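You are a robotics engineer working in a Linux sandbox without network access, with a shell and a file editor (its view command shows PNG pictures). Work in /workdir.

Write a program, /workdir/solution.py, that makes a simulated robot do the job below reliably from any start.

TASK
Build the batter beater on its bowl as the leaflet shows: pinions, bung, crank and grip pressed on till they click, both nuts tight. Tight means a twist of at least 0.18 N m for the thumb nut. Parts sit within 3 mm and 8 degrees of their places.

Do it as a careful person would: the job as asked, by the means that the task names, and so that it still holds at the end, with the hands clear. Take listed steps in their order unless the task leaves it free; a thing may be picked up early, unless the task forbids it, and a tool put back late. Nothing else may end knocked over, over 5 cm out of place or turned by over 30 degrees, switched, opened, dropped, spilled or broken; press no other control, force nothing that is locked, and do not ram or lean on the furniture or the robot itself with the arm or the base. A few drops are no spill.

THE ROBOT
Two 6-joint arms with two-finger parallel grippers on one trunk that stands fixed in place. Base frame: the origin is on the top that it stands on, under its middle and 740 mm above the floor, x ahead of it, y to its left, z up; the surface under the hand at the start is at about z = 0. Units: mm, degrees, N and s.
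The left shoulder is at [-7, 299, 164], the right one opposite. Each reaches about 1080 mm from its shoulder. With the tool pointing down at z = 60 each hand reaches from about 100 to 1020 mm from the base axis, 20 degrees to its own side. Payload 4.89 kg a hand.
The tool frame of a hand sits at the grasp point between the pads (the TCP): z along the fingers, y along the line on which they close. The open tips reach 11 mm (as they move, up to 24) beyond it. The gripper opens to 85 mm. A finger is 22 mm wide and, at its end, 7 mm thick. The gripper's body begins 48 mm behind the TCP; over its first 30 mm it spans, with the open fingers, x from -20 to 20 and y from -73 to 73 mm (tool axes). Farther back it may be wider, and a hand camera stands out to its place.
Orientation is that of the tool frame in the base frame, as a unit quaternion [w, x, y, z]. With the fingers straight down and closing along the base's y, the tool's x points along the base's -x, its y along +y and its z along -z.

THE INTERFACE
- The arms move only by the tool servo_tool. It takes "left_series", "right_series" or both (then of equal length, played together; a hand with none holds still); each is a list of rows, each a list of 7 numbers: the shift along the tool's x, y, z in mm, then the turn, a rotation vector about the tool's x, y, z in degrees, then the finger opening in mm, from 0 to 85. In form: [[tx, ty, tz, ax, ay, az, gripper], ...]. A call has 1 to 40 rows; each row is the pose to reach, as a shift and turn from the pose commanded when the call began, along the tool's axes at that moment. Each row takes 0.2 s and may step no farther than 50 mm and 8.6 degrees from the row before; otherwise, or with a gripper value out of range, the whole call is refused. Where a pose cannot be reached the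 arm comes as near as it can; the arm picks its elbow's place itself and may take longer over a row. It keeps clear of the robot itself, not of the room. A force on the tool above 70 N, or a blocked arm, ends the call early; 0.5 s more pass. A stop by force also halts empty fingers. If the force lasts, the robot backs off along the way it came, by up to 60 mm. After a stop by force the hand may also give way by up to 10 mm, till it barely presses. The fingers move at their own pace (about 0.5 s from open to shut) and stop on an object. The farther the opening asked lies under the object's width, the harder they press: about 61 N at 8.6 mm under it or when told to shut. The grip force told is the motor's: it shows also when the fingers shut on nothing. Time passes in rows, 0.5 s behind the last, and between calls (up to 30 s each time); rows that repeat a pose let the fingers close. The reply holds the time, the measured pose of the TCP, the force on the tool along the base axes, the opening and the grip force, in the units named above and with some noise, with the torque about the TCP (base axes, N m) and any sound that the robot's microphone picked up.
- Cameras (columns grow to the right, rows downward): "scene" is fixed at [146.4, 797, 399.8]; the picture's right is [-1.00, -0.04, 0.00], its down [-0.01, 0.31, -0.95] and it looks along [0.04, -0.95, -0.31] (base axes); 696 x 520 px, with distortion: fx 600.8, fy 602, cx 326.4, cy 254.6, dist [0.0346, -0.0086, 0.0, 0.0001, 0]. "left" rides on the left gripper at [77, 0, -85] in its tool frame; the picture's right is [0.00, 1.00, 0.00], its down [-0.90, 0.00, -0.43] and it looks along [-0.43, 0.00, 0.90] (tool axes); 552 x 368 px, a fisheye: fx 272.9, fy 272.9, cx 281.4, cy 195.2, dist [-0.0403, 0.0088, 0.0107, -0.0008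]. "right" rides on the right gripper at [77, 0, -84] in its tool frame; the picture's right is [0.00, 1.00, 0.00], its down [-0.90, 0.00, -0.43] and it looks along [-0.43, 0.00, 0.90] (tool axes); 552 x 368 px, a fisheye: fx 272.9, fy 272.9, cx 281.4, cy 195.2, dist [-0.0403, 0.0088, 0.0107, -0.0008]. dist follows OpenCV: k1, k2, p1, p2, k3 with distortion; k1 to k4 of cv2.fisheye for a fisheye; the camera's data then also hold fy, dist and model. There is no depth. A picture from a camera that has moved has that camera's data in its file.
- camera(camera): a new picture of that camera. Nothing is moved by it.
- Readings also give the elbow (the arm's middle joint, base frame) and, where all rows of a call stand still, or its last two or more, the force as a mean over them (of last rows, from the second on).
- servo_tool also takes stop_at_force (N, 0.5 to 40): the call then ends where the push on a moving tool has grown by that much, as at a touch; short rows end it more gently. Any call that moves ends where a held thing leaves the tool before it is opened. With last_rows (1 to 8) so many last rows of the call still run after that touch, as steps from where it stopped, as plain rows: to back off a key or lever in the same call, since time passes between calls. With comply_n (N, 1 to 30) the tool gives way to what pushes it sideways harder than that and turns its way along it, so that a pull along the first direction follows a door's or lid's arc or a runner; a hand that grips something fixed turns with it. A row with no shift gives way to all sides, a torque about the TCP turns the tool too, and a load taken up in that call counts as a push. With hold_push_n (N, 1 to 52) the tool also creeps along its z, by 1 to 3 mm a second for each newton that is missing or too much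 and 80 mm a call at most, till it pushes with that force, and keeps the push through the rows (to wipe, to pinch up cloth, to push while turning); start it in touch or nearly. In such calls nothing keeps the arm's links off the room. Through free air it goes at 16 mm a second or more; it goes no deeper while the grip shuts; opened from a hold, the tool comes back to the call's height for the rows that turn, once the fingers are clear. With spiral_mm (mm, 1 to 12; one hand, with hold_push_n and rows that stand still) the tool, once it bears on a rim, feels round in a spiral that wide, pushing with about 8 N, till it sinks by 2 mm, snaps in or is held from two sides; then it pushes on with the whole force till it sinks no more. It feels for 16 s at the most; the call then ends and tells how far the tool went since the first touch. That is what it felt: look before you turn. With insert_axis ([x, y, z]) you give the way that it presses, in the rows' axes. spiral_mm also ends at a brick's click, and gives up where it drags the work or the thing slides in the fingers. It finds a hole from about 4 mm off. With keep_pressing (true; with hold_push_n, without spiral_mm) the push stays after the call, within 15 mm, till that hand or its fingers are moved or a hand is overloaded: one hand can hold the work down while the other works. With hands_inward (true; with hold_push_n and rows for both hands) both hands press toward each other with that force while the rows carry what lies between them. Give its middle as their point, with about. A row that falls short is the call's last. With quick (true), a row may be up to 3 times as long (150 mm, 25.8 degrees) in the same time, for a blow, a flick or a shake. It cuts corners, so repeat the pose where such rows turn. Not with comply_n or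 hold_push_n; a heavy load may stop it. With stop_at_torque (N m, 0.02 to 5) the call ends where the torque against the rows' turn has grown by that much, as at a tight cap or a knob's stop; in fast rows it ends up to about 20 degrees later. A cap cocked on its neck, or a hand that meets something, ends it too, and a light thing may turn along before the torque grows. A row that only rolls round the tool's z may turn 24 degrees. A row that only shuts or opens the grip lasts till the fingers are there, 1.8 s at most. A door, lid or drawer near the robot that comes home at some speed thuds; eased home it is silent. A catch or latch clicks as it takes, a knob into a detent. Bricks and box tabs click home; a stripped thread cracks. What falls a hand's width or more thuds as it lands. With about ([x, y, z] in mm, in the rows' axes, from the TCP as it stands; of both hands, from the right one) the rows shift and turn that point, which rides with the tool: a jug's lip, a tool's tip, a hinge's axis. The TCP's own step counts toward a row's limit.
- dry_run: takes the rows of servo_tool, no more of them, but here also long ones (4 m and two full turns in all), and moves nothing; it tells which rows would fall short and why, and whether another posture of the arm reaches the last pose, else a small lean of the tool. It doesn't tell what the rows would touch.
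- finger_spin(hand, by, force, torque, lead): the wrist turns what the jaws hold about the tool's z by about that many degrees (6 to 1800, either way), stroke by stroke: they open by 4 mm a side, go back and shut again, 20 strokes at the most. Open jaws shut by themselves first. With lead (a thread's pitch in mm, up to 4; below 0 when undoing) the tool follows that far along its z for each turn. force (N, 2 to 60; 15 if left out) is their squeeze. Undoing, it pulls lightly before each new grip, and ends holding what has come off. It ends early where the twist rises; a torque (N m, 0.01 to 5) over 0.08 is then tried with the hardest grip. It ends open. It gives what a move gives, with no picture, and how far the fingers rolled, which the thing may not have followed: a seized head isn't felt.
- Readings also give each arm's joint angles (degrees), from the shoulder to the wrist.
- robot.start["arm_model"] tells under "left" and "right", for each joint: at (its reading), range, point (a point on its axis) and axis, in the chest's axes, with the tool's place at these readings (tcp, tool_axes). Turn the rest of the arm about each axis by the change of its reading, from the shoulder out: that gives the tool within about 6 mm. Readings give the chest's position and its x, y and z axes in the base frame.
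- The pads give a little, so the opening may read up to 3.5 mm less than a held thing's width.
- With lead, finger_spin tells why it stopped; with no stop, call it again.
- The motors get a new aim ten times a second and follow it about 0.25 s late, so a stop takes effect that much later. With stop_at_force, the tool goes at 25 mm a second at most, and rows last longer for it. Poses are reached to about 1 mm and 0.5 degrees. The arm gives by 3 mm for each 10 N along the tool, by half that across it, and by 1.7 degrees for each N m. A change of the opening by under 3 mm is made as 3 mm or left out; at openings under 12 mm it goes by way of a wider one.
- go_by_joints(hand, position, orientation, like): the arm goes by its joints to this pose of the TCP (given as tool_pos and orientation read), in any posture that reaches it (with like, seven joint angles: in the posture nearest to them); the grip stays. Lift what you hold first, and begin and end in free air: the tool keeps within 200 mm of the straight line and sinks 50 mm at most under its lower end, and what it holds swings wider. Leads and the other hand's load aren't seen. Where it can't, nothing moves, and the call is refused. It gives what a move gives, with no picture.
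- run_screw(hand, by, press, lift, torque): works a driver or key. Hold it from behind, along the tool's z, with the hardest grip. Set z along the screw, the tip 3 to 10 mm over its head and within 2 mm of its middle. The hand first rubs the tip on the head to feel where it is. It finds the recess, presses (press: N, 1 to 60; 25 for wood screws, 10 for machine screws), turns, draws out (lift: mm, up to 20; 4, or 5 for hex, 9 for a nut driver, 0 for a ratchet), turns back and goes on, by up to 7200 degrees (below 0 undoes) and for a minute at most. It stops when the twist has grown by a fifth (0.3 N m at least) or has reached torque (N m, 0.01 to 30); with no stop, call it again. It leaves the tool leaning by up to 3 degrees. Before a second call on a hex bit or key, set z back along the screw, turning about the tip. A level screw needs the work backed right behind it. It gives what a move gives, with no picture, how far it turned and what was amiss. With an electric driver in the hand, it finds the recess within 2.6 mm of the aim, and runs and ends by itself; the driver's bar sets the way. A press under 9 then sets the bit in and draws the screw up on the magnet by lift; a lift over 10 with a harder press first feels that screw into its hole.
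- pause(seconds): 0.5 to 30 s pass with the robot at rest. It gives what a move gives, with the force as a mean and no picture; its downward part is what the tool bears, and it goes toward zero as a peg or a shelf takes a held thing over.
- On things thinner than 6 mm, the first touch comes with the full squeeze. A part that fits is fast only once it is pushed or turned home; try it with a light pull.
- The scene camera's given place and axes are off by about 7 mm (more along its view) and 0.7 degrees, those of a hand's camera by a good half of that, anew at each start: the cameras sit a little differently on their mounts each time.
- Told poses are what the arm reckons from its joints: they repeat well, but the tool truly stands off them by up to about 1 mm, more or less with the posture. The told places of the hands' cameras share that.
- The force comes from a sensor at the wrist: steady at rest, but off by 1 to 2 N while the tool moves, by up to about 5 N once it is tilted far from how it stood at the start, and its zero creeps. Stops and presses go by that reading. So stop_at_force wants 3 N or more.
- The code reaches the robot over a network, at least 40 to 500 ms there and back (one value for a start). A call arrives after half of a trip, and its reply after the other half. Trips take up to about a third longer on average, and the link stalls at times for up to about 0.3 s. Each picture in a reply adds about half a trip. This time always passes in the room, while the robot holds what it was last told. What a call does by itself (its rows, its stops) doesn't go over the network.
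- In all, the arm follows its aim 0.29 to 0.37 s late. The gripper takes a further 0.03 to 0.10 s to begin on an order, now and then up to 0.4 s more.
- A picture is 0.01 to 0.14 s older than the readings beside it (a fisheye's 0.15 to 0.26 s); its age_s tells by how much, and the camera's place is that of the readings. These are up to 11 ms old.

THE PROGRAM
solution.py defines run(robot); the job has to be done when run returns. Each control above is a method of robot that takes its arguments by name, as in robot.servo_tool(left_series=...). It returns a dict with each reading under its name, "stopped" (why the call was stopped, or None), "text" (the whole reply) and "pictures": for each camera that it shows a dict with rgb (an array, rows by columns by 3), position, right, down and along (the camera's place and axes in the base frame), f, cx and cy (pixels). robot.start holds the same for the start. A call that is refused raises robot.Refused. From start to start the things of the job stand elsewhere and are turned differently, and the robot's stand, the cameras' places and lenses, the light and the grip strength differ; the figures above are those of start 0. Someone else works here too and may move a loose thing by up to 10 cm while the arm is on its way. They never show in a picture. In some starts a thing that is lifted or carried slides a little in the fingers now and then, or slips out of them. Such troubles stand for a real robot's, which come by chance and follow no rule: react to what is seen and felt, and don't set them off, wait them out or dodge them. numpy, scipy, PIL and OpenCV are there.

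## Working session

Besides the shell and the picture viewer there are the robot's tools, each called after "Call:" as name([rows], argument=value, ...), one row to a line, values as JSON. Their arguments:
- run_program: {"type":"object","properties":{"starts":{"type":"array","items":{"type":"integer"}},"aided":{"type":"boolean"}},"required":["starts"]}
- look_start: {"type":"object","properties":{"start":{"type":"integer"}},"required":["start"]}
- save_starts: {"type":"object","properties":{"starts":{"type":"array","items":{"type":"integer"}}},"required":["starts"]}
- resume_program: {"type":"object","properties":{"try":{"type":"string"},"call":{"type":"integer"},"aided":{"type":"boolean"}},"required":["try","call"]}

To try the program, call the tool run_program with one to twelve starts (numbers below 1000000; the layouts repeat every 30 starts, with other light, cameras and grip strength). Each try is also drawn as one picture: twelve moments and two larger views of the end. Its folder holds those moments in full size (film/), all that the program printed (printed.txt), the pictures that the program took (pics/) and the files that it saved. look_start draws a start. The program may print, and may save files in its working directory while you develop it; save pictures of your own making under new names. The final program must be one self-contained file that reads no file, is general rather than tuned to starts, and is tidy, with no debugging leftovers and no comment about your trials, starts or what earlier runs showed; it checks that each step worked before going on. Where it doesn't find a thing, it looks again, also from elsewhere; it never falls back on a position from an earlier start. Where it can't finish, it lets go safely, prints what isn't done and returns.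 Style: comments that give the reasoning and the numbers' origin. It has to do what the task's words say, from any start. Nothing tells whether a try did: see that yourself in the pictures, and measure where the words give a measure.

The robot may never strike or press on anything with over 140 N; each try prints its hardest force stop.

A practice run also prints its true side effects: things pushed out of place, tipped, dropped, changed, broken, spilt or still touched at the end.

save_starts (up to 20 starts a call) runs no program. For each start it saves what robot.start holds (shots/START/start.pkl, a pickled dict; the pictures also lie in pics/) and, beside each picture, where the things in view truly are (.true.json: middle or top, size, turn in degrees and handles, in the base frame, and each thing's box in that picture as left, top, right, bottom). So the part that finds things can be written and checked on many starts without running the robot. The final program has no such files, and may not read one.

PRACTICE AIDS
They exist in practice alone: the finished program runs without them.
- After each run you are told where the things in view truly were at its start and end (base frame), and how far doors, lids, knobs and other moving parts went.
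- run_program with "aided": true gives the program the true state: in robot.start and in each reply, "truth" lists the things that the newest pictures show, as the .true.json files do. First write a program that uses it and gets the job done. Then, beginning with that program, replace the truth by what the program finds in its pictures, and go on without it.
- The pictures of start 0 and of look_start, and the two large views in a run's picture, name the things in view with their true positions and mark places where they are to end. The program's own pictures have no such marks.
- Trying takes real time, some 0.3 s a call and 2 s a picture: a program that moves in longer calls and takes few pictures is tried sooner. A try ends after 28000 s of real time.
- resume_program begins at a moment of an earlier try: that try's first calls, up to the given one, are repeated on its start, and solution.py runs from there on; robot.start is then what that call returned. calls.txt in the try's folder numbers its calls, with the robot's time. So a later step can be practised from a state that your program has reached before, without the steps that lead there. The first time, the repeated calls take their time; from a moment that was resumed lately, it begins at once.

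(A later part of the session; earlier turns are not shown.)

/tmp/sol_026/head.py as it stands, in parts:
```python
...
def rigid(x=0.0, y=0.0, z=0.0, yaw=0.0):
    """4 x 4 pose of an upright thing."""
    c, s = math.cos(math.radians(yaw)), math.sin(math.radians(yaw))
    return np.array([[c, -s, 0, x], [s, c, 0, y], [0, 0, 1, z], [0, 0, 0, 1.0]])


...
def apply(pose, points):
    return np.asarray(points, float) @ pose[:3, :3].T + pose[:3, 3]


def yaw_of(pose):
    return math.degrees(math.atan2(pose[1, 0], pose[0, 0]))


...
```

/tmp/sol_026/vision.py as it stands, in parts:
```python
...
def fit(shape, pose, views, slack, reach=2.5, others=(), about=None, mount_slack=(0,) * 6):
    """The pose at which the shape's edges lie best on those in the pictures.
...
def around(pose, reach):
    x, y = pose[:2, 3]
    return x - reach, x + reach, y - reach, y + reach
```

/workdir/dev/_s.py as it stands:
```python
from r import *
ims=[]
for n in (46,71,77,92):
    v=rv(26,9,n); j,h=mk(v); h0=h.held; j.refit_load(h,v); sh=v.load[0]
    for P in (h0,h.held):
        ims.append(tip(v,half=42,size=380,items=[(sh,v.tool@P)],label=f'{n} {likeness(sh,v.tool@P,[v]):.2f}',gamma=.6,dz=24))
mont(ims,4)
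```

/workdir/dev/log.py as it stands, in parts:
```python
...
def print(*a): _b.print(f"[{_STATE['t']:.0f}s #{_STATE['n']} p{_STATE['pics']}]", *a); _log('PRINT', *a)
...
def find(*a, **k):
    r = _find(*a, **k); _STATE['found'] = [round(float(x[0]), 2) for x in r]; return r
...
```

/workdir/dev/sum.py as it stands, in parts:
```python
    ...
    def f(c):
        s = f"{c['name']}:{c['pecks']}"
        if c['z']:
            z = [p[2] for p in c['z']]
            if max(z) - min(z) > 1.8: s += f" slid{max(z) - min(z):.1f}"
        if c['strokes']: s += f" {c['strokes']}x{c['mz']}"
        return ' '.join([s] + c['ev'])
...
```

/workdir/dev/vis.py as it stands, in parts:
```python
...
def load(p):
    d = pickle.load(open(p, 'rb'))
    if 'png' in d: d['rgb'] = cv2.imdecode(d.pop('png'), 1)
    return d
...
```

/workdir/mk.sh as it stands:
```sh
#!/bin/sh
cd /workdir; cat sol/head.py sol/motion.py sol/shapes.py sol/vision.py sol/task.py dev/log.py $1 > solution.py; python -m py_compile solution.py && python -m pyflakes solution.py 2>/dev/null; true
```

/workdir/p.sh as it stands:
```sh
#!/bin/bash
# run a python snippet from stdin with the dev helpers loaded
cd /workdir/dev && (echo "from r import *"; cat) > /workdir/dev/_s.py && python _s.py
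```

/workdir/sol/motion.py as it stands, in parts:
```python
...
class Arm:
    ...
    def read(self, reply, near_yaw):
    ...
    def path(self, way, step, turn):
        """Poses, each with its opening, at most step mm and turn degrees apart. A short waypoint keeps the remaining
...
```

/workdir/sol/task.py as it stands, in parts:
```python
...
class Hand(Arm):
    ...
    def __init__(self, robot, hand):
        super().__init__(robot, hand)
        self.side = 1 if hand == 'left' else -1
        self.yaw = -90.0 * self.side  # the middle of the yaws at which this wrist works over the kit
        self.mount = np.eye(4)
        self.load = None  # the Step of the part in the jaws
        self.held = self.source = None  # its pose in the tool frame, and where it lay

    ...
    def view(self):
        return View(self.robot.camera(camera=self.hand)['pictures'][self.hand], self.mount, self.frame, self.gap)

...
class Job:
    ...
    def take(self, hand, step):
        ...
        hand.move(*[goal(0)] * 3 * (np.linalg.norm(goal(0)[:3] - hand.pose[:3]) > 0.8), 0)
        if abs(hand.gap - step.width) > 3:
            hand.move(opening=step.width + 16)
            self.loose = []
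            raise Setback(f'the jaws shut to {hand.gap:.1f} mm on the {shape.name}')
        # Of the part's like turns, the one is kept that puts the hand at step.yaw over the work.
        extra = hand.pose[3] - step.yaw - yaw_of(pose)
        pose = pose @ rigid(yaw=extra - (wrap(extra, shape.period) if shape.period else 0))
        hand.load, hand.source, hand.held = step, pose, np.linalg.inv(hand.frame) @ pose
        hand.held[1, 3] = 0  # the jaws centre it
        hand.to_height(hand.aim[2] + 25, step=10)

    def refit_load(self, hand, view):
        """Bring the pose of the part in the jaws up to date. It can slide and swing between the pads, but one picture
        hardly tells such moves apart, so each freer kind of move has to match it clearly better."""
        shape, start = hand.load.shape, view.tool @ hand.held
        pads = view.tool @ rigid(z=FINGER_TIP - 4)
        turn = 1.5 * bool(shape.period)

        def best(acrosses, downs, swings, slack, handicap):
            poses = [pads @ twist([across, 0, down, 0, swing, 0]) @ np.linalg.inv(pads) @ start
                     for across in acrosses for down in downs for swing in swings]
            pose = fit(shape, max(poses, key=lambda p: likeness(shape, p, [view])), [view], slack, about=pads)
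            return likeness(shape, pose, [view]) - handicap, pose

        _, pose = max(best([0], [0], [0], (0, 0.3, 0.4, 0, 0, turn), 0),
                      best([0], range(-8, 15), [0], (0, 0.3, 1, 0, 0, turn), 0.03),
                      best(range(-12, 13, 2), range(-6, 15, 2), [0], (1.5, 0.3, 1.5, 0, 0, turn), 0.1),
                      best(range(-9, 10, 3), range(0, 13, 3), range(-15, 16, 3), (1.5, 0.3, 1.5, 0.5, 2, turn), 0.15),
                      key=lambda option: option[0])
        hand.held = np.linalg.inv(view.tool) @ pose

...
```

View /workdir/m.png

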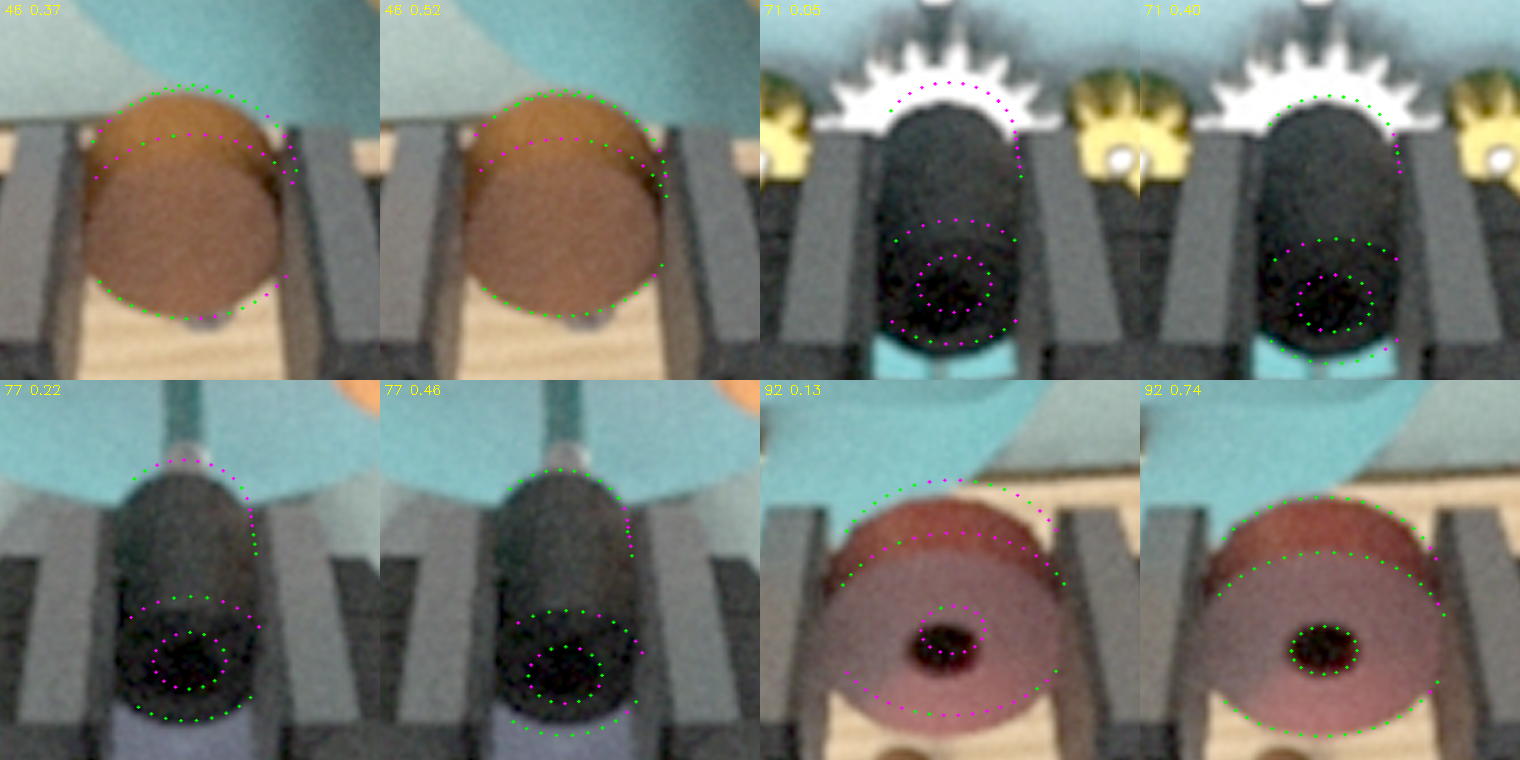

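```bash
cd /workdir && grep -B9 "pic p071\|pic p092" runs/026_start9/log.txt | cut -c1-130; ./p.sh <<'E'
import os
for s in (4,9,14,16):
    out=[]
    for n in range(2,130):
        if not os.path.exists(f'/workdir/runs/026_start{s}/p{n:03d}.pkl'): break
        v=rv(26,s,n); a=rv(26,s,n-1)
        if v.load and not a.load and v.d['hand']=='left':
            b=rv(26,s,n-2); sh=v.load[0]
            P=a.tool@v.d['held']; P=rigid(*P[:2,3],10,yaw_of(P))
            f=find(sh,[b],[10],around(P,5),count=3)
            if not f: continue
            Q=fit(sh,f[0][1],[b,a],(1,1,1,.2,.2,3*bool(sh.period)),3.5); R=fit(sh,f[0][1],[b,a],(1,1,.01,.2,.2,3*bool(sh.period)),3.5)
            out.append(f'{sh.name[:4]} {Q[2,3]-10:.1f}/{Q[1,3]-R[1,3]:.1f}/{R[1,3]-f[0][1][1,3]:.1f}')
    print(s,*out,sep=' | ')
E
```

```text
  pic p069 #306
  l 444s #307 [120.8, -230.4, 74.3, -89.8, 0.1, 0.1] err [0.4, -0.1, 0.3, 0.2, 0.1, 0.1] F [-0.6, 0.2, 0.0] Mz 0.02 gap 31.1 0.1 {
  l 446s #308 [120.6, -230.4, 43.5, -89.8, 0.1, 0.1] err [0.2, -0.1, -0.5, 0.2, 0.1, 0.1] F [-0.6, 0.2, 0.0] Mz 0.0 gap 31.1 0.1 {
  l 448s #309 [120.6, -230.5, 43.8, -89.8, 0.1, 0.1] err [] F [-0.7, 0.0, -0.1] Mz 0.01 gap 31.1 0.1   
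  pic p070 #310
  l 449s #311 [120.6, -230.5, 43.8, -90.4, 0.1, 0.1] err [] F [-0.4, 0.5, -0.1] Mz 0.0 gap 15.0 61.7 {'opening': 0}  
  l 451s #312 [120.7, -230.2, 68.6, -90.4, 0.1, 0.1] err [0.2, 0.1, -0.2] F [-0.3, 0.2, -1.0] Mz -0.03 gap 15.0 62.2   
-- approach
  l 455s #313 [207.8, -13.3, 218.1, -183.3, -0.3, -0.1] err [0.8, -0.5, 0.2, -0.2, -0.2, -0.2] F [-0.9, 0.0, -0.6] Mz -0.01 gap 15
  pic p071 #314
--
  l 582s #393 [4.8, -294.2, 67.1, -90.0, 5.1, 0.1] err [0.2, -0.2, 0.2, -0.0, 0.1, 0.1] F [-0.7, -0.2, 0.1] Mz 0.03 gap 41.3 0.1 {
  l 584s #394 [4.7, -294.3, 36.7, -90.0, 5.1, 0.1] err [0.1, -0.3, -0.2, -0.0, 0.1, 0.1] F [-0.7, 0.2, 0.0] Mz 0.04 gap 41.3 0.0 {
  l 585s #395 [4.7, -294.3, 36.7, -90.0, 5.1, 0.1] err [] F [-1.0, 0.3, 0.1] Mz 0.03 gap 41.3 0.0   
  pic p091 #396
  l 587s #397 [4.8, -294.4, 37.8, -90.0, 5.1, 0.1] err [0.3, -0.8, 0.0, -0.0, 0.1, 0.1] F [-0.7, 0.2, 0.0] Mz 0.02 gap 41.3 0.0   
  l 588s #398 [4.8, -294.4, 37.8, -90.0, 5.1, 0.1] err [] F [-0.7, 0.1, -0.2] Mz 0.01 gap 24.8 61.6 {'opening': 0}  
  l 589s #399 [4.7, -293.9, 62.7, -90.0, 5.1, 0.1] err [0.2, -0.3, -0.1] F [-0.8, 0.3, -0.9] Mz 0.01 gap 24.8 61.9   
-- approach
  l 593s #400 [206.7, -10.6, 210.3, -93.1, 5.1, -0.1] err [-1.3, 0.3, -0.2, 0.3, -0.1, -0.1] F [-1.0, -0.2, -0.6] Mz 0.02 gap 24.5
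  pic p092 #401
4 | bush 1.0/0.6/-0.3 | bush 1.0/0.6/-0.2 | bung -0.2/-0.2/0.2 | wash 1.1/0.7/-0.4 | driv 0.4/0.2/-0.0 | pini 0.6/0.4/-0.2 | pini 0.2/0.2/-0.1 | post 0.1/0.1/-0.2 | post 0.3/0.2/-0.3 | brid 1.9/0.8/-0.3 | thum 1.4/0.7/-0.1 | thum 1.4/0.7/-0.2 | cran 1.5/0.7/-0.1 | grip 0.9/0.5/-0.2
9 | bush 1.8/0.9/-0.3 | bush 0.3/-0.0/-0.1 | bung 0.4/0.2/-0.1 | wash 1.5/0.8/-0.3 | driv 0.6/0.2/-0.1 | pini 1.4/0.8/-0.3 | pini 1.7/1.0/-0.3 | post -0.7/-0.4/0.1 | post -0.2/-0.1/-0.1 | brid 1.8/0.8/-0.1 | thum 0.9/0.5/-0.1 | thum 1.0/0.7/-0.2 | cran -0.0/-0.1/0.1
14 | bush 0.7/-0.0/-0.1 | bush 1.4/0.9/-0.4 | bung 0.4/0.2/-0.2 | wash 1.3/0.7/-0.2 | driv -0.0/-0.0/0.1 | pini 0.4/0.3/-0.2 | pini 1.4/0.8/-0.3 | post 0.3/0.2/-0.4 | post -0.2/-0.1/-0.5 | brid 1.5/0.8/-0.1 | thum 0.9/0.5/0.0 | thum 0.8/0.5/0.1 | cran 1.9/0.9/-0.2 | grip 0.5/0.3/-0.1
16 | bush -0.4/-0.2/0.2 | bush 0.7/-0.0/0.0 | bung -0.2/-0.1/0.1 | wash 0.9/0.5/-0.2 | driv -0.2/-0.1/0.1 | pini 0.1/0.0/0.0 | pini 1.3/0.8/-0.3 | post 0.2/0.2/-0.2 | post 0.0/0.0/-0.4 | brid 1.7/0.8/0.3 | thum 1.2/0.8/-0.3 | thum 1.1/0.7/-0.1
```

```bash
cd /workdir && ./p.sh <<'E'
import os
for s in (4,9,14,16):
    out=[]
    for n in range(2,130):
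        if not os.path.exists(f'/workdir/runs/026_start{s}/p{n:03d}.pkl'): break
        d=pic(26,s,n)
        if d['load']:
            v=view(d,d['mount']); sh=SH[d['load']]; P=v.tool@d['held']
            t=[t for t in v.truth if np.linalg.norm(np.array(t['centre'])-apply(P,[0,0,(sh.top+sh.bottom)/2]))<26 and sh.name.split()[-1] in t['name']]
            if t: out.append(f"{n}{sh.name[:4]} {((np.array(t[0]['centre'])-apply(P,[0,0,(sh.top+sh.bottom)/2]))@v.tool[:3,:3]).round(0).astype(int).tolist()} t{t[0]['tilt']}")
    print(s,*out,sep=' | ')
print(pic(26,9,71)['truth'][:2])
E
```

```text
4 | 14whis [0, -1, 0] t0 | 15whis [1, 0, 0] t0 | 19whis [1, 1, -1] t1 | 20whis [1, 0, 0] t1 | 25deck [-1, 0, 0] t0 | 26deck [0, 0, 0] t0 | 38bush [-1, 0, 1] t1 | 39bush [-1, 0, 1] t1 | 43bush [0, 0, 1] t0 | 44bush [0, 0, 1] t0 | 53wash [0, 0, 1] t0 | 54wash [0, -1, 1] t0 | 58driv [0, 0, 0] t0 | 59driv [0, 0, 0] t0 | 63pini [1, 0, 1] t0 | 64pini [0, 1, 0] t0 | 68pini [0, 0, 0] t0 | 69pini [0, 0, 1] t0 | 73post [1, 0, 0] t0 | 74post [0, 0, 0] t0 | 78post [1, 0, 0] t0 | 79post [1, 0, 0] t1 | 86brid [0, 0, 1] t0 | 87brid [0, 0, 2] t0 | 94thum [0, 0, 1] t0 | 95thum [0, 0, 1] t0 | 99thum [-1, 0, 2] t0 | 100thum [0, 0, 2] t0 | 104cran [-24, 1, 1] t0 | 105cran [-25, 0, 2] t0 | 106cran [-24, 0, 2] t0 | 107cran [-25, 0, 2] t0
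9 | 12whis [1, 0, 0] t0 | 13whis [1, -1, 0] t0 | 17whis [0, 0, 1] t0 | 18whis [1, 0, 1] t0 | 23deck [1, 0, 0] t0 | 24deck [0, 1, -1] t0 | 36bush [-1, 0, 2] t1 | 37bush [-1, 1, 2] t1 | 41bush [0, 0, 0] t0 | 42bush [0, 1, 1] t0 | 51wash [0, 0, 2] t0 | 52wash [0, 0, 1] t0 | 56driv [0, 0, 1] t0 | 57driv [0, 0, 1] t3 | 61pini [0, 0, 1] t1 | 62pini [-1, 0, 2] t0 | 66pini [-1, -1, 2] t0 | 67pini [0, 0, 1] t0 | 71post [0, 1, -3] t0 | 72post [1, 1, 0] t0 | 76post [0, 0, 1] t0 | 77post [0, 0, 0] t0 | 84brid [0, 0, 2] t0 | 85brid [0, 1, 2] t0 | 92thum [0, -1, -2] t1 | 93thum [0, 0, 1] t1 | 97thum [0, 0, 0] t0 | 98thum [0, 1, 1] t0 | 107cran [-23, 0, -5] t1 | 108cran [-24, 1, -3] t11 | 109cran [-23, 1, -4] t11 | 110cran [-24, 1, -3] t1 | 111cran [-24, 1, -3] t1 | 112cran [-23, 1, -3] t1 | 113cran [-24, 1, -4] t1 | 114cran [-23, 0, -2] t2 | 115cran [-24, 1, -4] t2 | 116cran [-23, 0, -3] t3 | 117cran [-24, 0, -3] t3
14 | 14whis [0, 0, 0] t0 | 15whis [0, 0, 0] t1 | 19whis [0, 0, 0] t0 | 20whis [0, 0, 0] t0 | 25deck [0, 0, 0] t0 | 26deck [0, 0, 0] t0 | 42bush [-1, 0, 1] t0 | 43bush [0, 0, 1] t0 | 47bush [0, -1, 2] t0 | 48bush [-1, 0, 2] t0 | 57wash [-1, -1, 1] t0 | 58wash [0, -1, 1] t0 | 62driv [0, 0, 0] t0 | 63driv [0, -1, -1] t0 | 67pini [1, 0, 0] t0 | 68pini [0, -1, 0] t0 | 72pini [-1, 0, 1] t0 | 73pini [-1, 0, 2] t0 | 81post [-1, 0, 0] t0 | 82post [0, 0, 1] t0 | 86post [0, 0, 0] t0 | 87post [0, 0, 0] t0 | 94brid [-1, 0, 1] t0 | 95brid [-1, -1, 2] t0 | 102thum [0, -1, 1] t0 | 103thum [0, -1, 1] t0 | 107thum [0, 0, 0] t0 | 108thum [0, 0, 2] t10 | 109thum [0, 0, 2] t0 | 110thum [-1, 0, 1] t0 | 114cran [-24, 0, 1] t0 | 115cran [-24, -1, 1] t0 | 116cran [-25, -1, 1] t0 | 117cran [-24, -1, 2] t0 | 118cran [-25, 0, 1] t0 | 119cran [-24, -1, 1] t0
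16 | 14whis [1, 0, 0] t0 | 15whis [0, -1, 0] t0 | 19whis [0, 0, 0] t0 | 20whis [0, 0, -1] t0 | 25deck [0, 0, 0] t0 | 26deck [0, -1, 0] t0 | 38bush [1, 0, -1] t0 | 39bush [0, 0, 0] t0 | 43bush [0, -1, 1] t1 | 44bush [0, -1, 1] t0 | 53wash [-1, 0, 1] t0 | 54wash [0, 0, 1] t0 | 58driv [0, 0, 0] t0 | 59driv [0, -1, 0] t0 | 63pini [1, 1, 0] t0 | 64pini [0, 0, 1] t0 | 68pini [0, 0, 1] t0 | 69pini [0, 0, 3] t0 | 70pini [0, 0, 2] t0 | 71pini [-1, 0, 2] t0 | 72pini [-1, 0, 2] t0 | 73pini [0, -1, 3] t0 | 74pini [-1, -1, 3] t0 | 75pini [-1, 0, 2] t1 | 79post [0, 0, 0] t1 | 80post [1, 0, 0] t0 | 84post [1, 0, 0] t0 | 85post [1, 0, 0] t0 | 92brid [0, 0, 1] t0 | 93brid [0, 0, 1] t0 | 100thum [0, 0, 2] t0 | 101thum [0, 1, 2] t0 | 105thum [0, 0, -1] t0 | 106thum [1, 0, 0] t1
[{'name': 'whisking bowl', 'centre': [162.0, -10.0, 44.0], 'size': [140.0, 140.0, 88.0], 'yaw': -93.0, 'tilt': 0, 'foot_top_z': [0.0, 88.0]}, {'name': 'wire whisk head', 'centre': [164.0, 24.0, 59.0], 'size': [49.0, 44.0, 108.0], 'yaw': -95.0, 'tilt': 1, 'foot_top_z': [5.0, 113.0]}]
```

```bash
cd /workdir && cat > dev/ed.py <<'E'
"""tiny edit helper: f = F('sol/task.py'); f.rep(old, new); f.between(a, b, new); f.save()"""
class F:
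    def __init__(self, p): self.p = '/workdir/' + p; self.s = open(self.p).read()
    def rep(self, old, new, cnt=1):
        assert self.s.count(old) == cnt, (self.s.count(old), old)
        self.s = self.s.replace(old, new); return self
    def between(self, a, b, new):
        i = self.s.index(a); j = self.s.index(b, i); self.s = self.s[:i] + new + self.s[j:]; return self
    def save(self): open(self.p, 'w').write(self.s)
E
cd dev && python - <<'E'
from ed import F
f=F('sol/task.py')
f.rep("""        hand.load, hand.source, hand.held = step, pose, np.linalg.inv(hand.frame) @ pose
        hand.held[1, 3] = 0  # the jaws centre it
""","""        held = np.linalg.inv(hand.frame) @ pose
        held[1, 3] = hand.held[1, 3]  # the jaws centre it as they did the last part
        hand.load, hand.source, hand.held = step, pose, held
""")
f.rep("self.held = self.source = None  # its pose","self.held, self.source = np.eye(4), None  # its pose")
f.rep("(1.5, 0.3, 1.5, 0, 0, turn), 0.1)","(1.5, 0.3, 1.5, 0, 0, turn), 0.15)")
f.rep("(1.5, 0.3, 1.5, 0.5, 2, turn), 0.15)","(1.5, 0.3, 1.5, 0.5, 2, turn), 0.2)")
f.save()
f=F('dev/sum.py')
f.rep("z = [p[2] for p in c['z']]\n            if max(z) - min(z) > 1.8: s += f\" slid{max(z) - min(z):.1f}\"",
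"z = np.array(c['z'])[:, :3]; dz = z[-1] - z[0]\n            if np.abs(dz).max() > 1.8 or abs(z[-1][0]) > 2.5: s += f' slid{dz[[0, 2]].round().tolist()}x{z[-1][0]:.0f}'")
f.save()
E
cd .. && ./mk.sh
```

```text
(no output)
```

Call:
run_program(starts=[31,32,33,35,36,37,38,40], aided=true)

```text
start 31: the program ran to its end; ended at 87 s after 49 calls; force stops 0; side effects: none; picture: runs/028_start31/film.png
truly, at the start (base frame, mm): whisking bowl middle [174.0, -27.0, 44.0], turned -88.0 degrees; wire whisk head middle [190.0, 265.0, 64.0], turned -88.0 degrees; wire whisk head middle [193.0, 175.0, 64.0], turned -88.0 degrees; gear deck middle [52.0, 216.0, 39.0], turned -88.0 degrees; beater bush middle [5.0, -164.0, 17.0], turned -90.0 degrees; bridge post middle [121.0, -164.0, 24.0], turned -90.0 degrees; beater bush middle [5.0, -230.0, 17.0], turned -90.0 degrees; gear washer middle [121.0, -296.0, 15.0], turned -90.0 degrees; drive gear middle [188.0, -168.0, 38.0], turned -90.0 degrees; gear bridge middle [262.0, 222.0, 15.0], turned 2.0 degrees; small pinion middle [63.0, -164.0, 15.0], turned -90.0 degrees; thumb nut middle [5.0, -296.0, 17.0], turned -90.0 degrees; small pinion middle [63.0, -230.0, 15.0], turned -90.0 degrees; thumb nut middle [63.0, -296.0, 17.0], turned -90.0 degrees; beater crank middle [258.0, -204.0, 22.0], turned -90.0 degrees; crank grip middle [185.0, -238.0, 27.0], turned -90.0 degrees
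truly, at the end (base frame, mm): whisking bowl middle [174.0, -27.0, 44.0], turned -88.0 degrees; wire whisk head middle [190.0, 265.0, 64.0], turned -88.0 degrees; wire whisk head middle [193.0, 175.0, 64.0], turned -88.0 degrees; gear deck middle [52.0, 216.0, 39.0], turned -88.0 degrees; beater bush middle [5.0, -164.0, 17.0], turned -90.0 degrees; bridge post middle [121.0, -164.0, 24.0], turned -90.0 degrees; beater bush middle [5.0, -230.0, 17.0], turned -90.0 degrees; gear washer middle [121.0, -296.0, 15.0], turned -90.0 degrees; drive gear middle [188.0, -168.0, 38.0], turned -90.0 degrees; gear bridge middle [262.0, 222.0, 15.0], turned 2.0 degrees; small pinion middle [63.0, -164.0, 15.0], turned -90.0 degrees; thumb nut middle [5.0, -296.0, 17.0], turned -90.0 degrees; small pinion middle [63.0, -230.0, 15.0], turned -90.0 degrees; thumb nut middle [63.0, -296.0, 17.0], turned -90.0 degrees; beater crank middle [258.0, -204.0, 22.0], turned -90.0 degrees; crank grip middle [185.0, -238.0, 27.0], turned -90.0 degrees
^^^^^^^^^^^^^^^^^^^^^^^^^^^^
  File "solution.py", line 571, in persist
    return action(*arguments)
  File "solution.py", line 1157, in g
    r = f(self, *a, **k)
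  File "solution.py", line 1047, in put_on
    self.take(hand, step)
    ~~~~~~~~~^^^^^^^^^^^^
  File "solution.py", line 1157, in g
    r = f(self, *a, **k)
  File "solution.py", line 827, in take
    hand.move(*[goal(0)] * 3 * (np.linalg.norm(goal(0)[:3] - hand.pose[:3]) > 0.8), 0)
               ~~~~~~~~~~~~~~^~~~~~~~~~~~~~~~~~~~~~~~~~~~~~~~~~~~~~~~~~~~~~~~~~~~~
TypeError: can't multiply sequence by non-int of type 'numpy.bool'

start 32: the program ran to its end; ended at 117 s after 65 calls; force stops 0; side effects: none; picture: runs/028_start32/film.png
truly, at the start (base frame, mm): whisking bowl middle [153.0, -21.0, 44.0], turned -86.0 degrees; wire whisk head middle [195.0, 256.0, 64.0], turned -92.0 degrees; wire whisk head middle [192.0, 166.0, 64.0], turned -92.0 degrees; gear deck middle [53.0, 215.0, 39.0], turned -92.0 degrees; beater bush middle [4.0, -162.0, 17.0], turned -91.0 degrees; bridge post middle [120.0, -164.0, 24.0], turned -91.0 degrees; beater bush middle [3.0, -228.0, 17.0], turned -91.0 degrees; bridge post middle [119.0, -230.0, 24.0], turned -91.0 degrees; gear washer middle [118.0, -296.0, 15.0], turned -91.0 degrees; drive gear middle [187.0, -169.0, 38.0], turned -91.0 degrees; gear bridge middle [263.0, 210.0, 15.0], turned -2.0 degrees; small pinion middle [62.0, -163.0, 15.0], turned -91.0 degrees; thumb nut middle [2.0, -294.0, 17.0], turned -91.0 degrees; small pinion middle [61.0, -229.0, 15.0], turned -91.0 degrees; thumb nut middle [60.0, -295.0, 17.0], turned -91.0 degrees; beater crank middle [257.0, -207.0, 22.0], turned -91.0 degrees
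truly, at the end (base frame, mm): whisking bowl middle [167.0, -20.0, 44.0], turned -86.0 degrees; wire whisk head middle [195.0, 256.0, 64.0], turned -92.0 degrees; wire whisk head middle [192.0, 166.0, 64.0], turned -92.0 degrees; gear deck middle [53.0, 215.0, 39.0], turned -92.0 degrees; beater bush middle [4.0, -162.0, 17.0], turned -91.0 degrees; bridge post middle [120.0, -164.0, 24.0], turned -91.0 degrees; beater bush middle [3.0, -228.0, 17.0], turned -91.0 degrees; drive gear middle [187.0, -169.0, 38.0], turned -91.0 degrees; gear bridge middle [263.0, 210.0, 15.0], turned -2.0 degrees; small pinion middle [62.0, -163.0, 15.0], turned -91.0 degrees; thumb nut middle [2.0, -294.0, 17.0], turned -91.0 degrees; small pinion middle [61.0, -229.0, 15.0], turned -91.0 degrees; beater crank middle [257.0, -207.0, 22.0], turned -91.0 degrees; crank grip middle [183.0, -239.0, 27.0], turned -91.0 degrees; filler bung middle [182.0, -299.0, 19.0], turned -91.0 degrees; parts board middle [131.0, 203.0, 11.0], turned -92.0 degrees
^^^^^^^^^^^^^^^^^^^^^^^^^^^^
  File "solution.py", line 571, in persist
    return action(*arguments)
  File "solution.py", line 1157, in g
    r = f(self, *a, **k)
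  File "solution.py", line 1047, in put_on
    self.take(hand, step)
    ~~~~~~~~~^^^^^^^^^^^^
  File "solution.py", line 1157, in g
    r = f(self, *a, **k)
  File "solution.py", line 827, in take
    hand.move(*[goal(0)] * 3 * (np.linalg.norm(goal(0)[:3] - hand.pose[:3]) > 0.8), 0)
               ~~~~~~~~~~~~~~^~~~~~~~~~~~~~~~~~~~~~~~~~~~~~~~~~~~~~~~~~~~~~~~~~~~~
TypeError: can't multiply sequence by non-int of type 'numpy.bool'

start 33: the program ran to its end; ended at 64 s after 29 calls; force stops 0; side effects: none; picture: runs/028_start33/film.png
truly, at the start (base frame, mm): whisking bowl middle [162.0, -17.0, 44.0], turned -108.0 degrees; wire whisk head middle [196.0, 257.0, 64.0], turned -93.0 degrees; wire whisk head middle [192.0, 167.0, 64.0], turned -93.0 degrees; gear deck middle [54.0, 218.0, 39.0], turned -93.0 degrees; beater bush middle [5.0, -164.0, 17.0], turned -90.0 degrees; bridge post middle [121.0, -164.0, 24.0], turned -90.0 degrees; beater bush middle [5.0, -230.0, 17.0], turned -90.0 degrees; bridge post middle [121.0, -230.0, 24.0], turned -90.0 degrees; gear washer middle [121.0, -296.0, 15.0], turned -90.0 degrees; drive gear middle [188.0, -168.0, 38.0], turned -90.0 degrees; gear bridge middle [264.0, 208.0, 15.0], turned -3.0 degrees; small pinion middle [63.0, -164.0, 15.0], turned -90.0 degrees; thumb nut middle [5.0, -296.0, 17.0], turned -90.0 degrees; small pinion middle [63.0, -230.0, 15.0], turned -90.0 degrees; thumb nut middle [63.0, -296.0, 17.0], turned -90.0 degrees; beater crank middle [258.0, -204.0, 22.0], turned -90.0 degrees
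truly, at the end (base frame, mm): whisking bowl middle [162.0, -17.0, 44.0], turned -108.0 degrees; wire whisk head middle [196.0, 257.0, 64.0], turned -93.0 degrees; wire whisk head middle [192.0, 167.0, 64.0], turned -93.0 degrees; gear deck middle [54.0, 218.0, 39.0], turned -93.0 degrees; beater bush middle [5.0, -164.0, 17.0], turned -90.0 degrees; bridge post middle [121.0, -164.0, 24.0], turned -90.0 degrees; beater bush middle [5.0, -230.0, 17.0], turned -90.0 degrees; bridge post middle [121.0, -230.0, 24.0], turned -90.0 degrees; gear washer middle [121.0, -296.0, 15.0], turned -90.0 degrees; drive gear middle [188.0, -168.0, 38.0], turned -90.0 degrees; gear bridge middle [264.0, 208.0, 15.0], turned -3.0 degrees; small pinion middle [63.0, -164.0, 15.0], turned -90.0 degrees; thumb nut middle [5.0, -296.0, 17.0], turned -90.0 degrees; small pinion middle [63.0, -230.0, 15.0], turned -90.0 degrees; thumb nut middle [63.0, -296.0, 17.0], turned -90.0 degrees; beater crank middle [258.0, -204.0, 22.0], turned -90.0 degrees
^^^^^^^^^^^^^^^^^^^^^^^^^^^^
  File "solution.py", line 571, in persist
    return action(*arguments)
  File "solution.py", line 1157, in g
    r = f(self, *a, **k)
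  File "solution.py", line 1047, in put_on
    self.take(hand, step)
    ~~~~~~~~~^^^^^^^^^^^^
  File "solution.py", line 1157, in g
    r = f(self, *a, **k)
  File "solution.py", line 827, in take
    hand.move(*[goal(0)] * 3 * (np.linalg.norm(goal(0)[:3] - hand.pose[:3]) > 0.8), 0)
               ~~~~~~~~~~~~~~^~~~~~~~~~~~~~~~~~~~~~~~~~~~~~~~~~~~~~~~~~~~~~~~~~~~~
TypeError: can't multiply sequence by non-int of type 'numpy.bool'

start 35: the program ran to its end; ended at 123 s after 59 calls; force stops 0; side effects: none; picture: runs/028_start35/film.png
truly, at the start (base frame, mm): whisking bowl middle [179.0, 1.0, 44.0], turned -97.0 degrees; wire whisk head middle [194.0, 262.0, 64.0], turned -89.0 degrees; wire whisk head middle [195.0, 172.0, 64.0], turned -89.0 degrees; gear deck middle [54.0, 215.0, 39.0], turned -89.0 degrees; beater bush middle [5.0, -164.0, 17.0], turned -90.0 degrees; bridge post middle [121.0, -164.0, 24.0], turned -90.0 degrees; beater bush middle [5.0, -230.0, 17.0], turned -90.0 degrees; bridge post middle [121.0, -230.0, 24.0], turned -90.0 degrees; gear washer middle [121.0, -296.0, 15.0], turned -90.0 degrees; drive gear middle [188.0, -168.0, 38.0], turned -90.0 degrees; gear bridge middle [264.0, 218.0, 15.0], turned 1.0 degrees; small pinion middle [63.0, -164.0, 15.0], turned -90.0 degrees; thumb nut middle [5.0, -296.0, 17.0], turned -90.0 degrees; small pinion middle [63.0, -230.0, 15.0], turned -90.0 degrees; thumb nut middle [63.0, -296.0, 17.0], turned -90.0 degrees; beater crank middle [258.0, -204.0, 22.0], turned -90.0 degrees
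truly, at the end (base frame, mm): whisking bowl middle [179.0, 1.0, 44.0], turned -97.0 degrees; wire whisk head middle [194.0, 262.0, 64.0], turned -89.0 degrees; wire whisk head middle [195.0, 172.0, 64.0], turned -89.0 degrees; gear deck middle [54.0, 215.0, 39.0], turned -89.0 degrees; beater bush middle [5.0, -164.0, 17.0], turned -90.0 degrees; bridge post middle [121.0, -164.0, 24.0], turned -90.0 degrees; beater bush middle [5.0, -230.0, 17.0], turned -90.0 degrees; bridge post middle [121.0, -230.0, 24.0], turned -90.0 degrees; gear washer middle [121.0, -296.0, 15.0], turned -90.0 degrees; drive gear middle [188.0, -168.0, 38.0], turned -90.0 degrees; gear bridge middle [264.0, 218.0, 15.0], turned 1.0 degrees; small pinion middle [63.0, -164.0, 15.0], turned -90.0 degrees; thumb nut middle [5.0, -296.0, 17.0], turned -90.0 degrees; small pinion middle [63.0, -230.0, 15.0], turned -90.0 degrees; thumb nut middle [63.0, -296.0, 17.0], turned -90.0 degrees; beater crank middle [258.0, -204.0, 22.0], turned -90.0 degrees
^^^^^^^^^^^^^^^^^^^^^^^^^^^^
  File "solution.py", line 571, in persist
    return action(*arguments)
  File "solution.py", line 1157, in g
    r = f(self, *a, **k)
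  File "solution.py", line 1047, in put_on
    self.take(hand, step)
    ~~~~~~~~~^^^^^^^^^^^^
  File "solution.py", line 1157, in g
    r = f(self, *a, **k)
  File "solution.py", line 827, in take
    hand.move(*[goal(0)] * 3 * (np.linalg.norm(goal(0)[:3] - hand.pose[:3]) > 0.8), 0)
               ~~~~~~~~~~~~~~^~~~~~~~~~~~~~~~~~~~~~~~~~~~~~~~~~~~~~~~~~~~~~~~~~~~~
TypeError: can't multiply sequence by non-int of type 'numpy.bool'

start 36: the program ran to its end; ended at 59 s after 29 calls; force stops 0; side effects: none; picture: runs/028_start36/film.png
truly, at the start (base frame, mm): whisking bowl middle [173.0, -4.0, 44.0], turned -91.0 degrees; wire whisk head middle [192.0, 245.0, 64.0], turned -90.0 degrees; wire whisk head middle [192.0, 155.0, 64.0], turned -90.0 degrees; gear deck middle [52.0, 200.0, 39.0], turned -90.0 degrees; beater bush middle [5.0, -164.0, 17.0], turned -90.0 degrees; bridge post middle [121.0, -164.0, 24.0], turned -90.0 degrees; beater bush middle [5.0, -230.0, 17.0], turned -90.0 degrees; bridge post middle [121.0, -230.0, 24.0], turned -90.0 degrees; gear washer middle [121.0, -296.0, 15.0], turned -90.0 degrees; drive gear middle [188.0, -168.0, 38.0], turned -90.0 degrees; gear bridge middle [262.0, 200.0, 15.0], turned 0.0 degrees; small pinion middle [63.0, -164.0, 15.0], turned -90.0 degrees; thumb nut middle [5.0, -296.0, 17.0], turned -90.0 degrees; small pinion middle [63.0, -230.0, 15.0], turned -90.0 degrees; thumb nut middle [63.0, -296.0, 17.0], turned -90.0 degrees; beater crank middle [258.0, -204.0, 22.0], turned -90.0 degrees
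truly, at the end (base frame, mm): whisking bowl middle [173.0, -4.0, 44.0], turned -91.0 degrees; wire whisk head middle [192.0, 245.0, 64.0], turned -90.0 degrees; wire whisk head middle [192.0, 155.0, 64.0], turned -90.0 degrees; gear deck middle [52.0, 200.0, 39.0], turned -90.0 degrees; beater bush middle [5.0, -164.0, 17.0], turned -90.0 degrees; bridge post middle [121.0, -164.0, 24.0], turned -90.0 degrees; beater bush middle [5.0, -230.0, 17.0], turned -90.0 degrees; bridge post middle [121.0, -230.0, 24.0], turned -90.0 degrees; gear washer middle [121.0, -296.0, 15.0], turned -90.0 degrees; drive gear middle [188.0, -168.0, 38.0], turned -90.0 degrees; gear bridge middle [262.0, 200.0, 15.0], turned 0.0 degrees; small pinion middle [63.0, -164.0, 15.0], turned -90.0 degrees; thumb nut middle [5.0, -296.0, 17.0], turned -90.0 degrees; small pinion middle [63.0, -230.0, 15.0], turned -90.0 degrees; thumb nut middle [63.0, -296.0, 17.0], turned -90.0 degrees; beater crank middle [258.0, -204.0, 22.0], turned -90.0 degrees
^^^^^^^^^^^^^^^^^^^^^^^^^^^^
  File "solution.py", line 571, in persist
    return action(*arguments)
  File "solution.py", line 1157, in g
    r = f(self, *a, **k)
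  File "solution.py", line 1047, in put_on
    self.take(hand, step)
    ~~~~~~~~~^^^^^^^^^^^^
  File "solution.py", line 1157, in g
    r = f(self, *a, **k)
  File "solution.py", line 827, in take
    hand.move(*[goal(0)] * 3 * (np.linalg.norm(goal(0)[:3] - hand.pose[:3]) > 0.8), 0)
               ~~~~~~~~~~~~~~^~~~~~~~~~~~~~~~~~~~~~~~~~~~~~~~~~~~~~~~~~~~~~~~~~~~~
TypeError: can't multiply sequence by non-int of type 'numpy.bool'

start 37: the program ran to its end; ended at 60 s after 29 calls; force stops 0; side effects: none; picture: runs/028_start37/film.png
truly, at the start (base frame, mm): whisking bowl middle [168.0, -28.0, 44.0], turned -90.0 degrees; wire whisk head middle [192.0, 245.0, 64.0], turned -90.0 degrees; wire whisk head middle [192.0, 155.0, 64.0], turned -90.0 degrees; gear deck middle [52.0, 200.0, 39.0], turned -90.0 degrees; beater bush middle [5.0, -164.0, 17.0], turned -90.0 degrees; bridge post middle [121.0, -164.0, 24.0], turned -90.0 degrees; beater bush middle [5.0, -230.0, 17.0], turned -90.0 degrees; bridge post middle [121.0, -230.0, 24.0], turned -90.0 degrees; gear washer middle [121.0, -296.0, 15.0], turned -90.0 degrees; drive gear middle [188.0, -168.0, 38.0], turned -90.0 degrees; gear bridge middle [262.0, 200.0, 15.0], turned 0.0 degrees; small pinion middle [63.0, -164.0, 15.0], turned -90.0 degrees; thumb nut middle [5.0, -296.0, 17.0], turned -90.0 degrees; small pinion middle [63.0, -230.0, 15.0], turned -90.0 degrees; thumb nut middle [63.0, -296.0, 17.0], turned -90.0 degrees; beater crank middle [258.0, -204.0, 22.0], turned -90.0 degrees
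truly, at the end (base frame, mm): whisking bowl middle [168.0, -28.0, 44.0], turned -90.0 degrees; wire whisk head middle [192.0, 245.0, 64.0], turned -90.0 degrees; wire whisk head middle [192.0, 155.0, 64.0], turned -90.0 degrees; gear deck middle [52.0, 200.0, 39.0], turned -90.0 degrees; beater bush middle [5.0, -164.0, 17.0], turned -90.0 degrees; bridge post middle [121.0, -164.0, 24.0], turned -90.0 degrees; beater bush middle [5.0, -230.0, 17.0], turned -90.0 degrees; bridge post middle [121.0, -230.0, 24.0], turned -90.0 degrees; gear washer middle [121.0, -296.0, 15.0], turned -90.0 degrees; drive gear middle [188.0, -168.0, 38.0], turned -90.0 degrees; gear bridge middle [262.0, 200.0, 15.0], turned 0.0 degrees; small pinion middle [63.0, -164.0, 15.0], turned -90.0 degrees; thumb nut middle [5.0, -296.0, 17.0], turned -90.0 degrees; small pinion middle [63.0, -230.0, 15.0], turned -90.0 degrees; thumb nut middle [63.0, -296.0, 17.0], turned -90.0 degrees; beater crank middle [258.0, -204.0, 22.0], turned -90.0 degrees
^^^^^^^^^^^^^^^^^^^^^^^^^^^^
  File "solution.py", line 571, in persist
    return action(*arguments)
  File "solution.py", line 1157, in g
    r = f(self, *a, **k)
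  File "solution.py", line 1047, in put_on
    self.take(hand, step)
    ~~~~~~~~~^^^^^^^^^^^^
  File "solution.py", line 1157, in g
    r = f(self, *a, **k)
  File "solution.py", line 827, in take
    hand.move(*[goal(0)] * 3 * (np.linalg.norm(goal(0)[:3] - hand.pose[:3]) > 0.8), 0)
               ~~~~~~~~~~~~~~^~~~~~~~~~~~~~~~~~~~~~~~~~~~~~~~~~~~~~~~~~~~~~~~~~~~~
TypeError: can't multiply sequence by non-int of type 'numpy.bool'

start 38: the program ran to its end; ended at 65 s after 35 calls; force stops 0; side effects: none; picture: runs/028_start38/film.png
truly, at the start (base frame, mm): whisking bowl middle [144.0, -17.0, 44.0], turned -87.0 degrees; wire whisk head middle [192.0, 245.0, 64.0], turned -90.0 degrees; wire whisk head middle [192.0, 155.0, 64.0], turned -90.0 degrees; gear deck middle [52.0, 200.0, 39.0], turned -90.0 degrees; beater bush middle [5.0, -164.0, 17.0], turned -90.0 degrees; bridge post middle [121.0, -164.0, 24.0], turned -90.0 degrees; beater bush middle [5.0, -230.0, 17.0], turned -90.0 degrees; bridge post middle [121.0, -230.0, 24.0], turned -90.0 degrees; gear washer middle [121.0, -296.0, 15.0], turned -90.0 degrees; drive gear middle [188.0, -168.0, 38.0], turned -90.0 degrees; gear bridge middle [262.0, 200.0, 15.0], turned 0.0 degrees; thumb nut middle [5.0, -296.0, 17.0], turned -90.0 degrees; small pinion middle [63.0, -230.0, 15.0], turned -90.0 degrees; thumb nut middle [63.0, -296.0, 17.0], turned -90.0 degrees; beater crank middle [258.0, -204.0, 22.0], turned -90.0 degrees; crank grip middle [185.0, -238.0, 27.0], turned -90.0 degrees
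truly, at the end (base frame, mm): whisking bowl middle [167.0, -15.0, 44.0], turned -87.0 degrees; wire whisk head middle [192.0, 245.0, 64.0], turned -90.0 degrees; wire whisk head middle [192.0, 155.0, 64.0], turned -90.0 degrees; gear deck middle [52.0, 200.0, 39.0], turned -90.0 degrees; beater bush middle [5.0, -164.0, 17.0], turned -90.0 degrees; bridge post middle [121.0, -164.0, 24.0], turned -90.0 degrees; beater bush middle [5.0, -230.0, 17.0], turned -90.0 degrees; bridge post middle [121.0, -230.0, 24.0], turned -90.0 degrees; drive gear middle [188.0, -168.0, 38.0], turned -90.0 degrees; gear bridge middle [262.0, 200.0, 15.0], turned 0.0 degrees; thumb nut middle [5.0, -296.0, 17.0], turned -90.0 degrees; small pinion middle [63.0, -230.0, 15.0], turned -90.0 degrees; thumb nut middle [63.0, -296.0, 17.0], turned -90.0 degrees; beater crank middle [258.0, -204.0, 22.0], turned -90.0 degrees; crank grip middle [185.0, -238.0, 27.0], turned -90.0 degrees; filler bung middle [185.0, -298.0, 19.0], turned -90.0 degrees
^^^^^^^^^^^^^^^^^^^^^^^^^^^^
  File "solution.py", line 571, in persist
    return action(*arguments)
  File "solution.py", line 1157, in g
    r = f(self, *a, **k)
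  File "solution.py", line 1047, in put_on
    self.take(hand, step)
    ~~~~~~~~~^^^^^^^^^^^^
  File "solution.py", line 1157, in g
    r = f(self, *a, **k)
  File "solution.py", line 827, in take
    hand.move(*[goal(0)] * 3 * (np.linalg.norm(goal(0)[:3] - hand.pose[:3]) > 0.8), 0)
               ~~~~~~~~~~~~~~^~~~~~~~~~~~~~~~~~~~~~~~~~~~~~~~~~~~~~~~~~~~~~~~~~~~~
TypeError: can't multiply sequence by non-int of type 'numpy.bool'

start 40: the program ran to its end; ended at 56 s after 29 calls; force stops 0; side effects: none; picture: runs/028_start40/film.png
truly, at the start (base frame, mm): whisking bowl middle [167.0, -33.0, 44.0], turned -89.0 degrees; wire whisk head middle [194.0, 231.0, 64.0], turned -91.0 degrees; wire whisk head middle [193.0, 141.0, 64.0], turned -91.0 degrees; gear deck middle [53.0, 188.0, 39.0], turned -91.0 degrees; beater bush middle [5.0, -164.0, 17.0], turned -90.0 degrees; bridge post middle [121.0, -164.0, 24.0], turned -90.0 degrees; beater bush middle [5.0, -230.0, 17.0], turned -90.0 degrees; bridge post middle [121.0, -230.0, 24.0], turned -90.0 degrees; gear washer middle [121.0, -296.0, 15.0], turned -90.0 degrees; drive gear middle [188.0, -168.0, 38.0], turned -90.0 degrees; gear bridge middle [263.0, 186.0, 15.0], turned -1.0 degrees; small pinion middle [63.0, -164.0, 15.0], turned -90.0 degrees; thumb nut middle [5.0, -296.0, 17.0], turned -90.0 degrees; small pinion middle [63.0, -230.0, 15.0], turned -90.0 degrees; thumb nut middle [63.0, -296.0, 17.0], turned -90.0 degrees; beater crank middle [258.0, -204.0, 22.0], turned -90.0 degrees
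truly, at the end (base frame, mm): whisking bowl middle [167.0, -33.0, 44.0], turned -89.0 degrees; wire whisk head middle [194.0, 231.0, 64.0], turned -91.0 degrees; wire whisk head middle [193.0, 141.0, 64.0], turned -91.0 degrees; gear deck middle [53.0, 188.0, 39.0], turned -91.0 degrees; beater bush middle [5.0, -164.0, 17.0], turned -90.0 degrees; bridge post middle [121.0, -164.0, 24.0], turned -90.0 degrees; beater bush middle [5.0, -230.0, 17.0], turned -90.0 degrees; bridge post middle [121.0, -230.0, 24.0], turned -90.0 degrees; drive gear middle [188.0, -168.0, 38.0], turned -90.0 degrees; gear bridge middle [263.0, 186.0, 15.0], turned -1.0 degrees; small pinion middle [63.0, -164.0, 15.0], turned -90.0 degrees; thumb nut middle [5.0, -296.0, 17.0], turned -90.0 degrees; small pinion middle [63.0, -230.0, 15.0], turned -90.0 degrees; beater crank middle [258.0, -204.0, 22.0], turned -90.0 degrees; crank grip middle [185.0, -238.0, 27.0], turned -90.0 degrees; filler bung middle [185.0, -298.0, 19.0], turned -90.0 degrees
^^^^^^^^^^^^^^^^^^^^^^^^^^^^
  File "solution.py", line 571, in persist
    return action(*arguments)
  File "solution.py", line 1157, in g
    r = f(self, *a, **k)
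  File "solution.py", line 1047, in put_on
    self.take(hand, step)
    ~~~~~~~~~^^^^^^^^^^^^
  File "solution.py", line 1157, in g
    r = f(self, *a, **k)
  File "solution.py", line 827, in take
    hand.move(*[goal(0)] * 3 * (np.linalg.norm(goal(0)[:3] - hand.pose[:3]) > 0.8), 0)
               ~~~~~~~~~~~~~~^~~~~~~~~~~~~~~~~~~~~~~~~~~~~~~~~~~~~~~~~~~~~~~~~~~~~
TypeError: can't multiply sequence by non-int of type 'numpy.bool'
```

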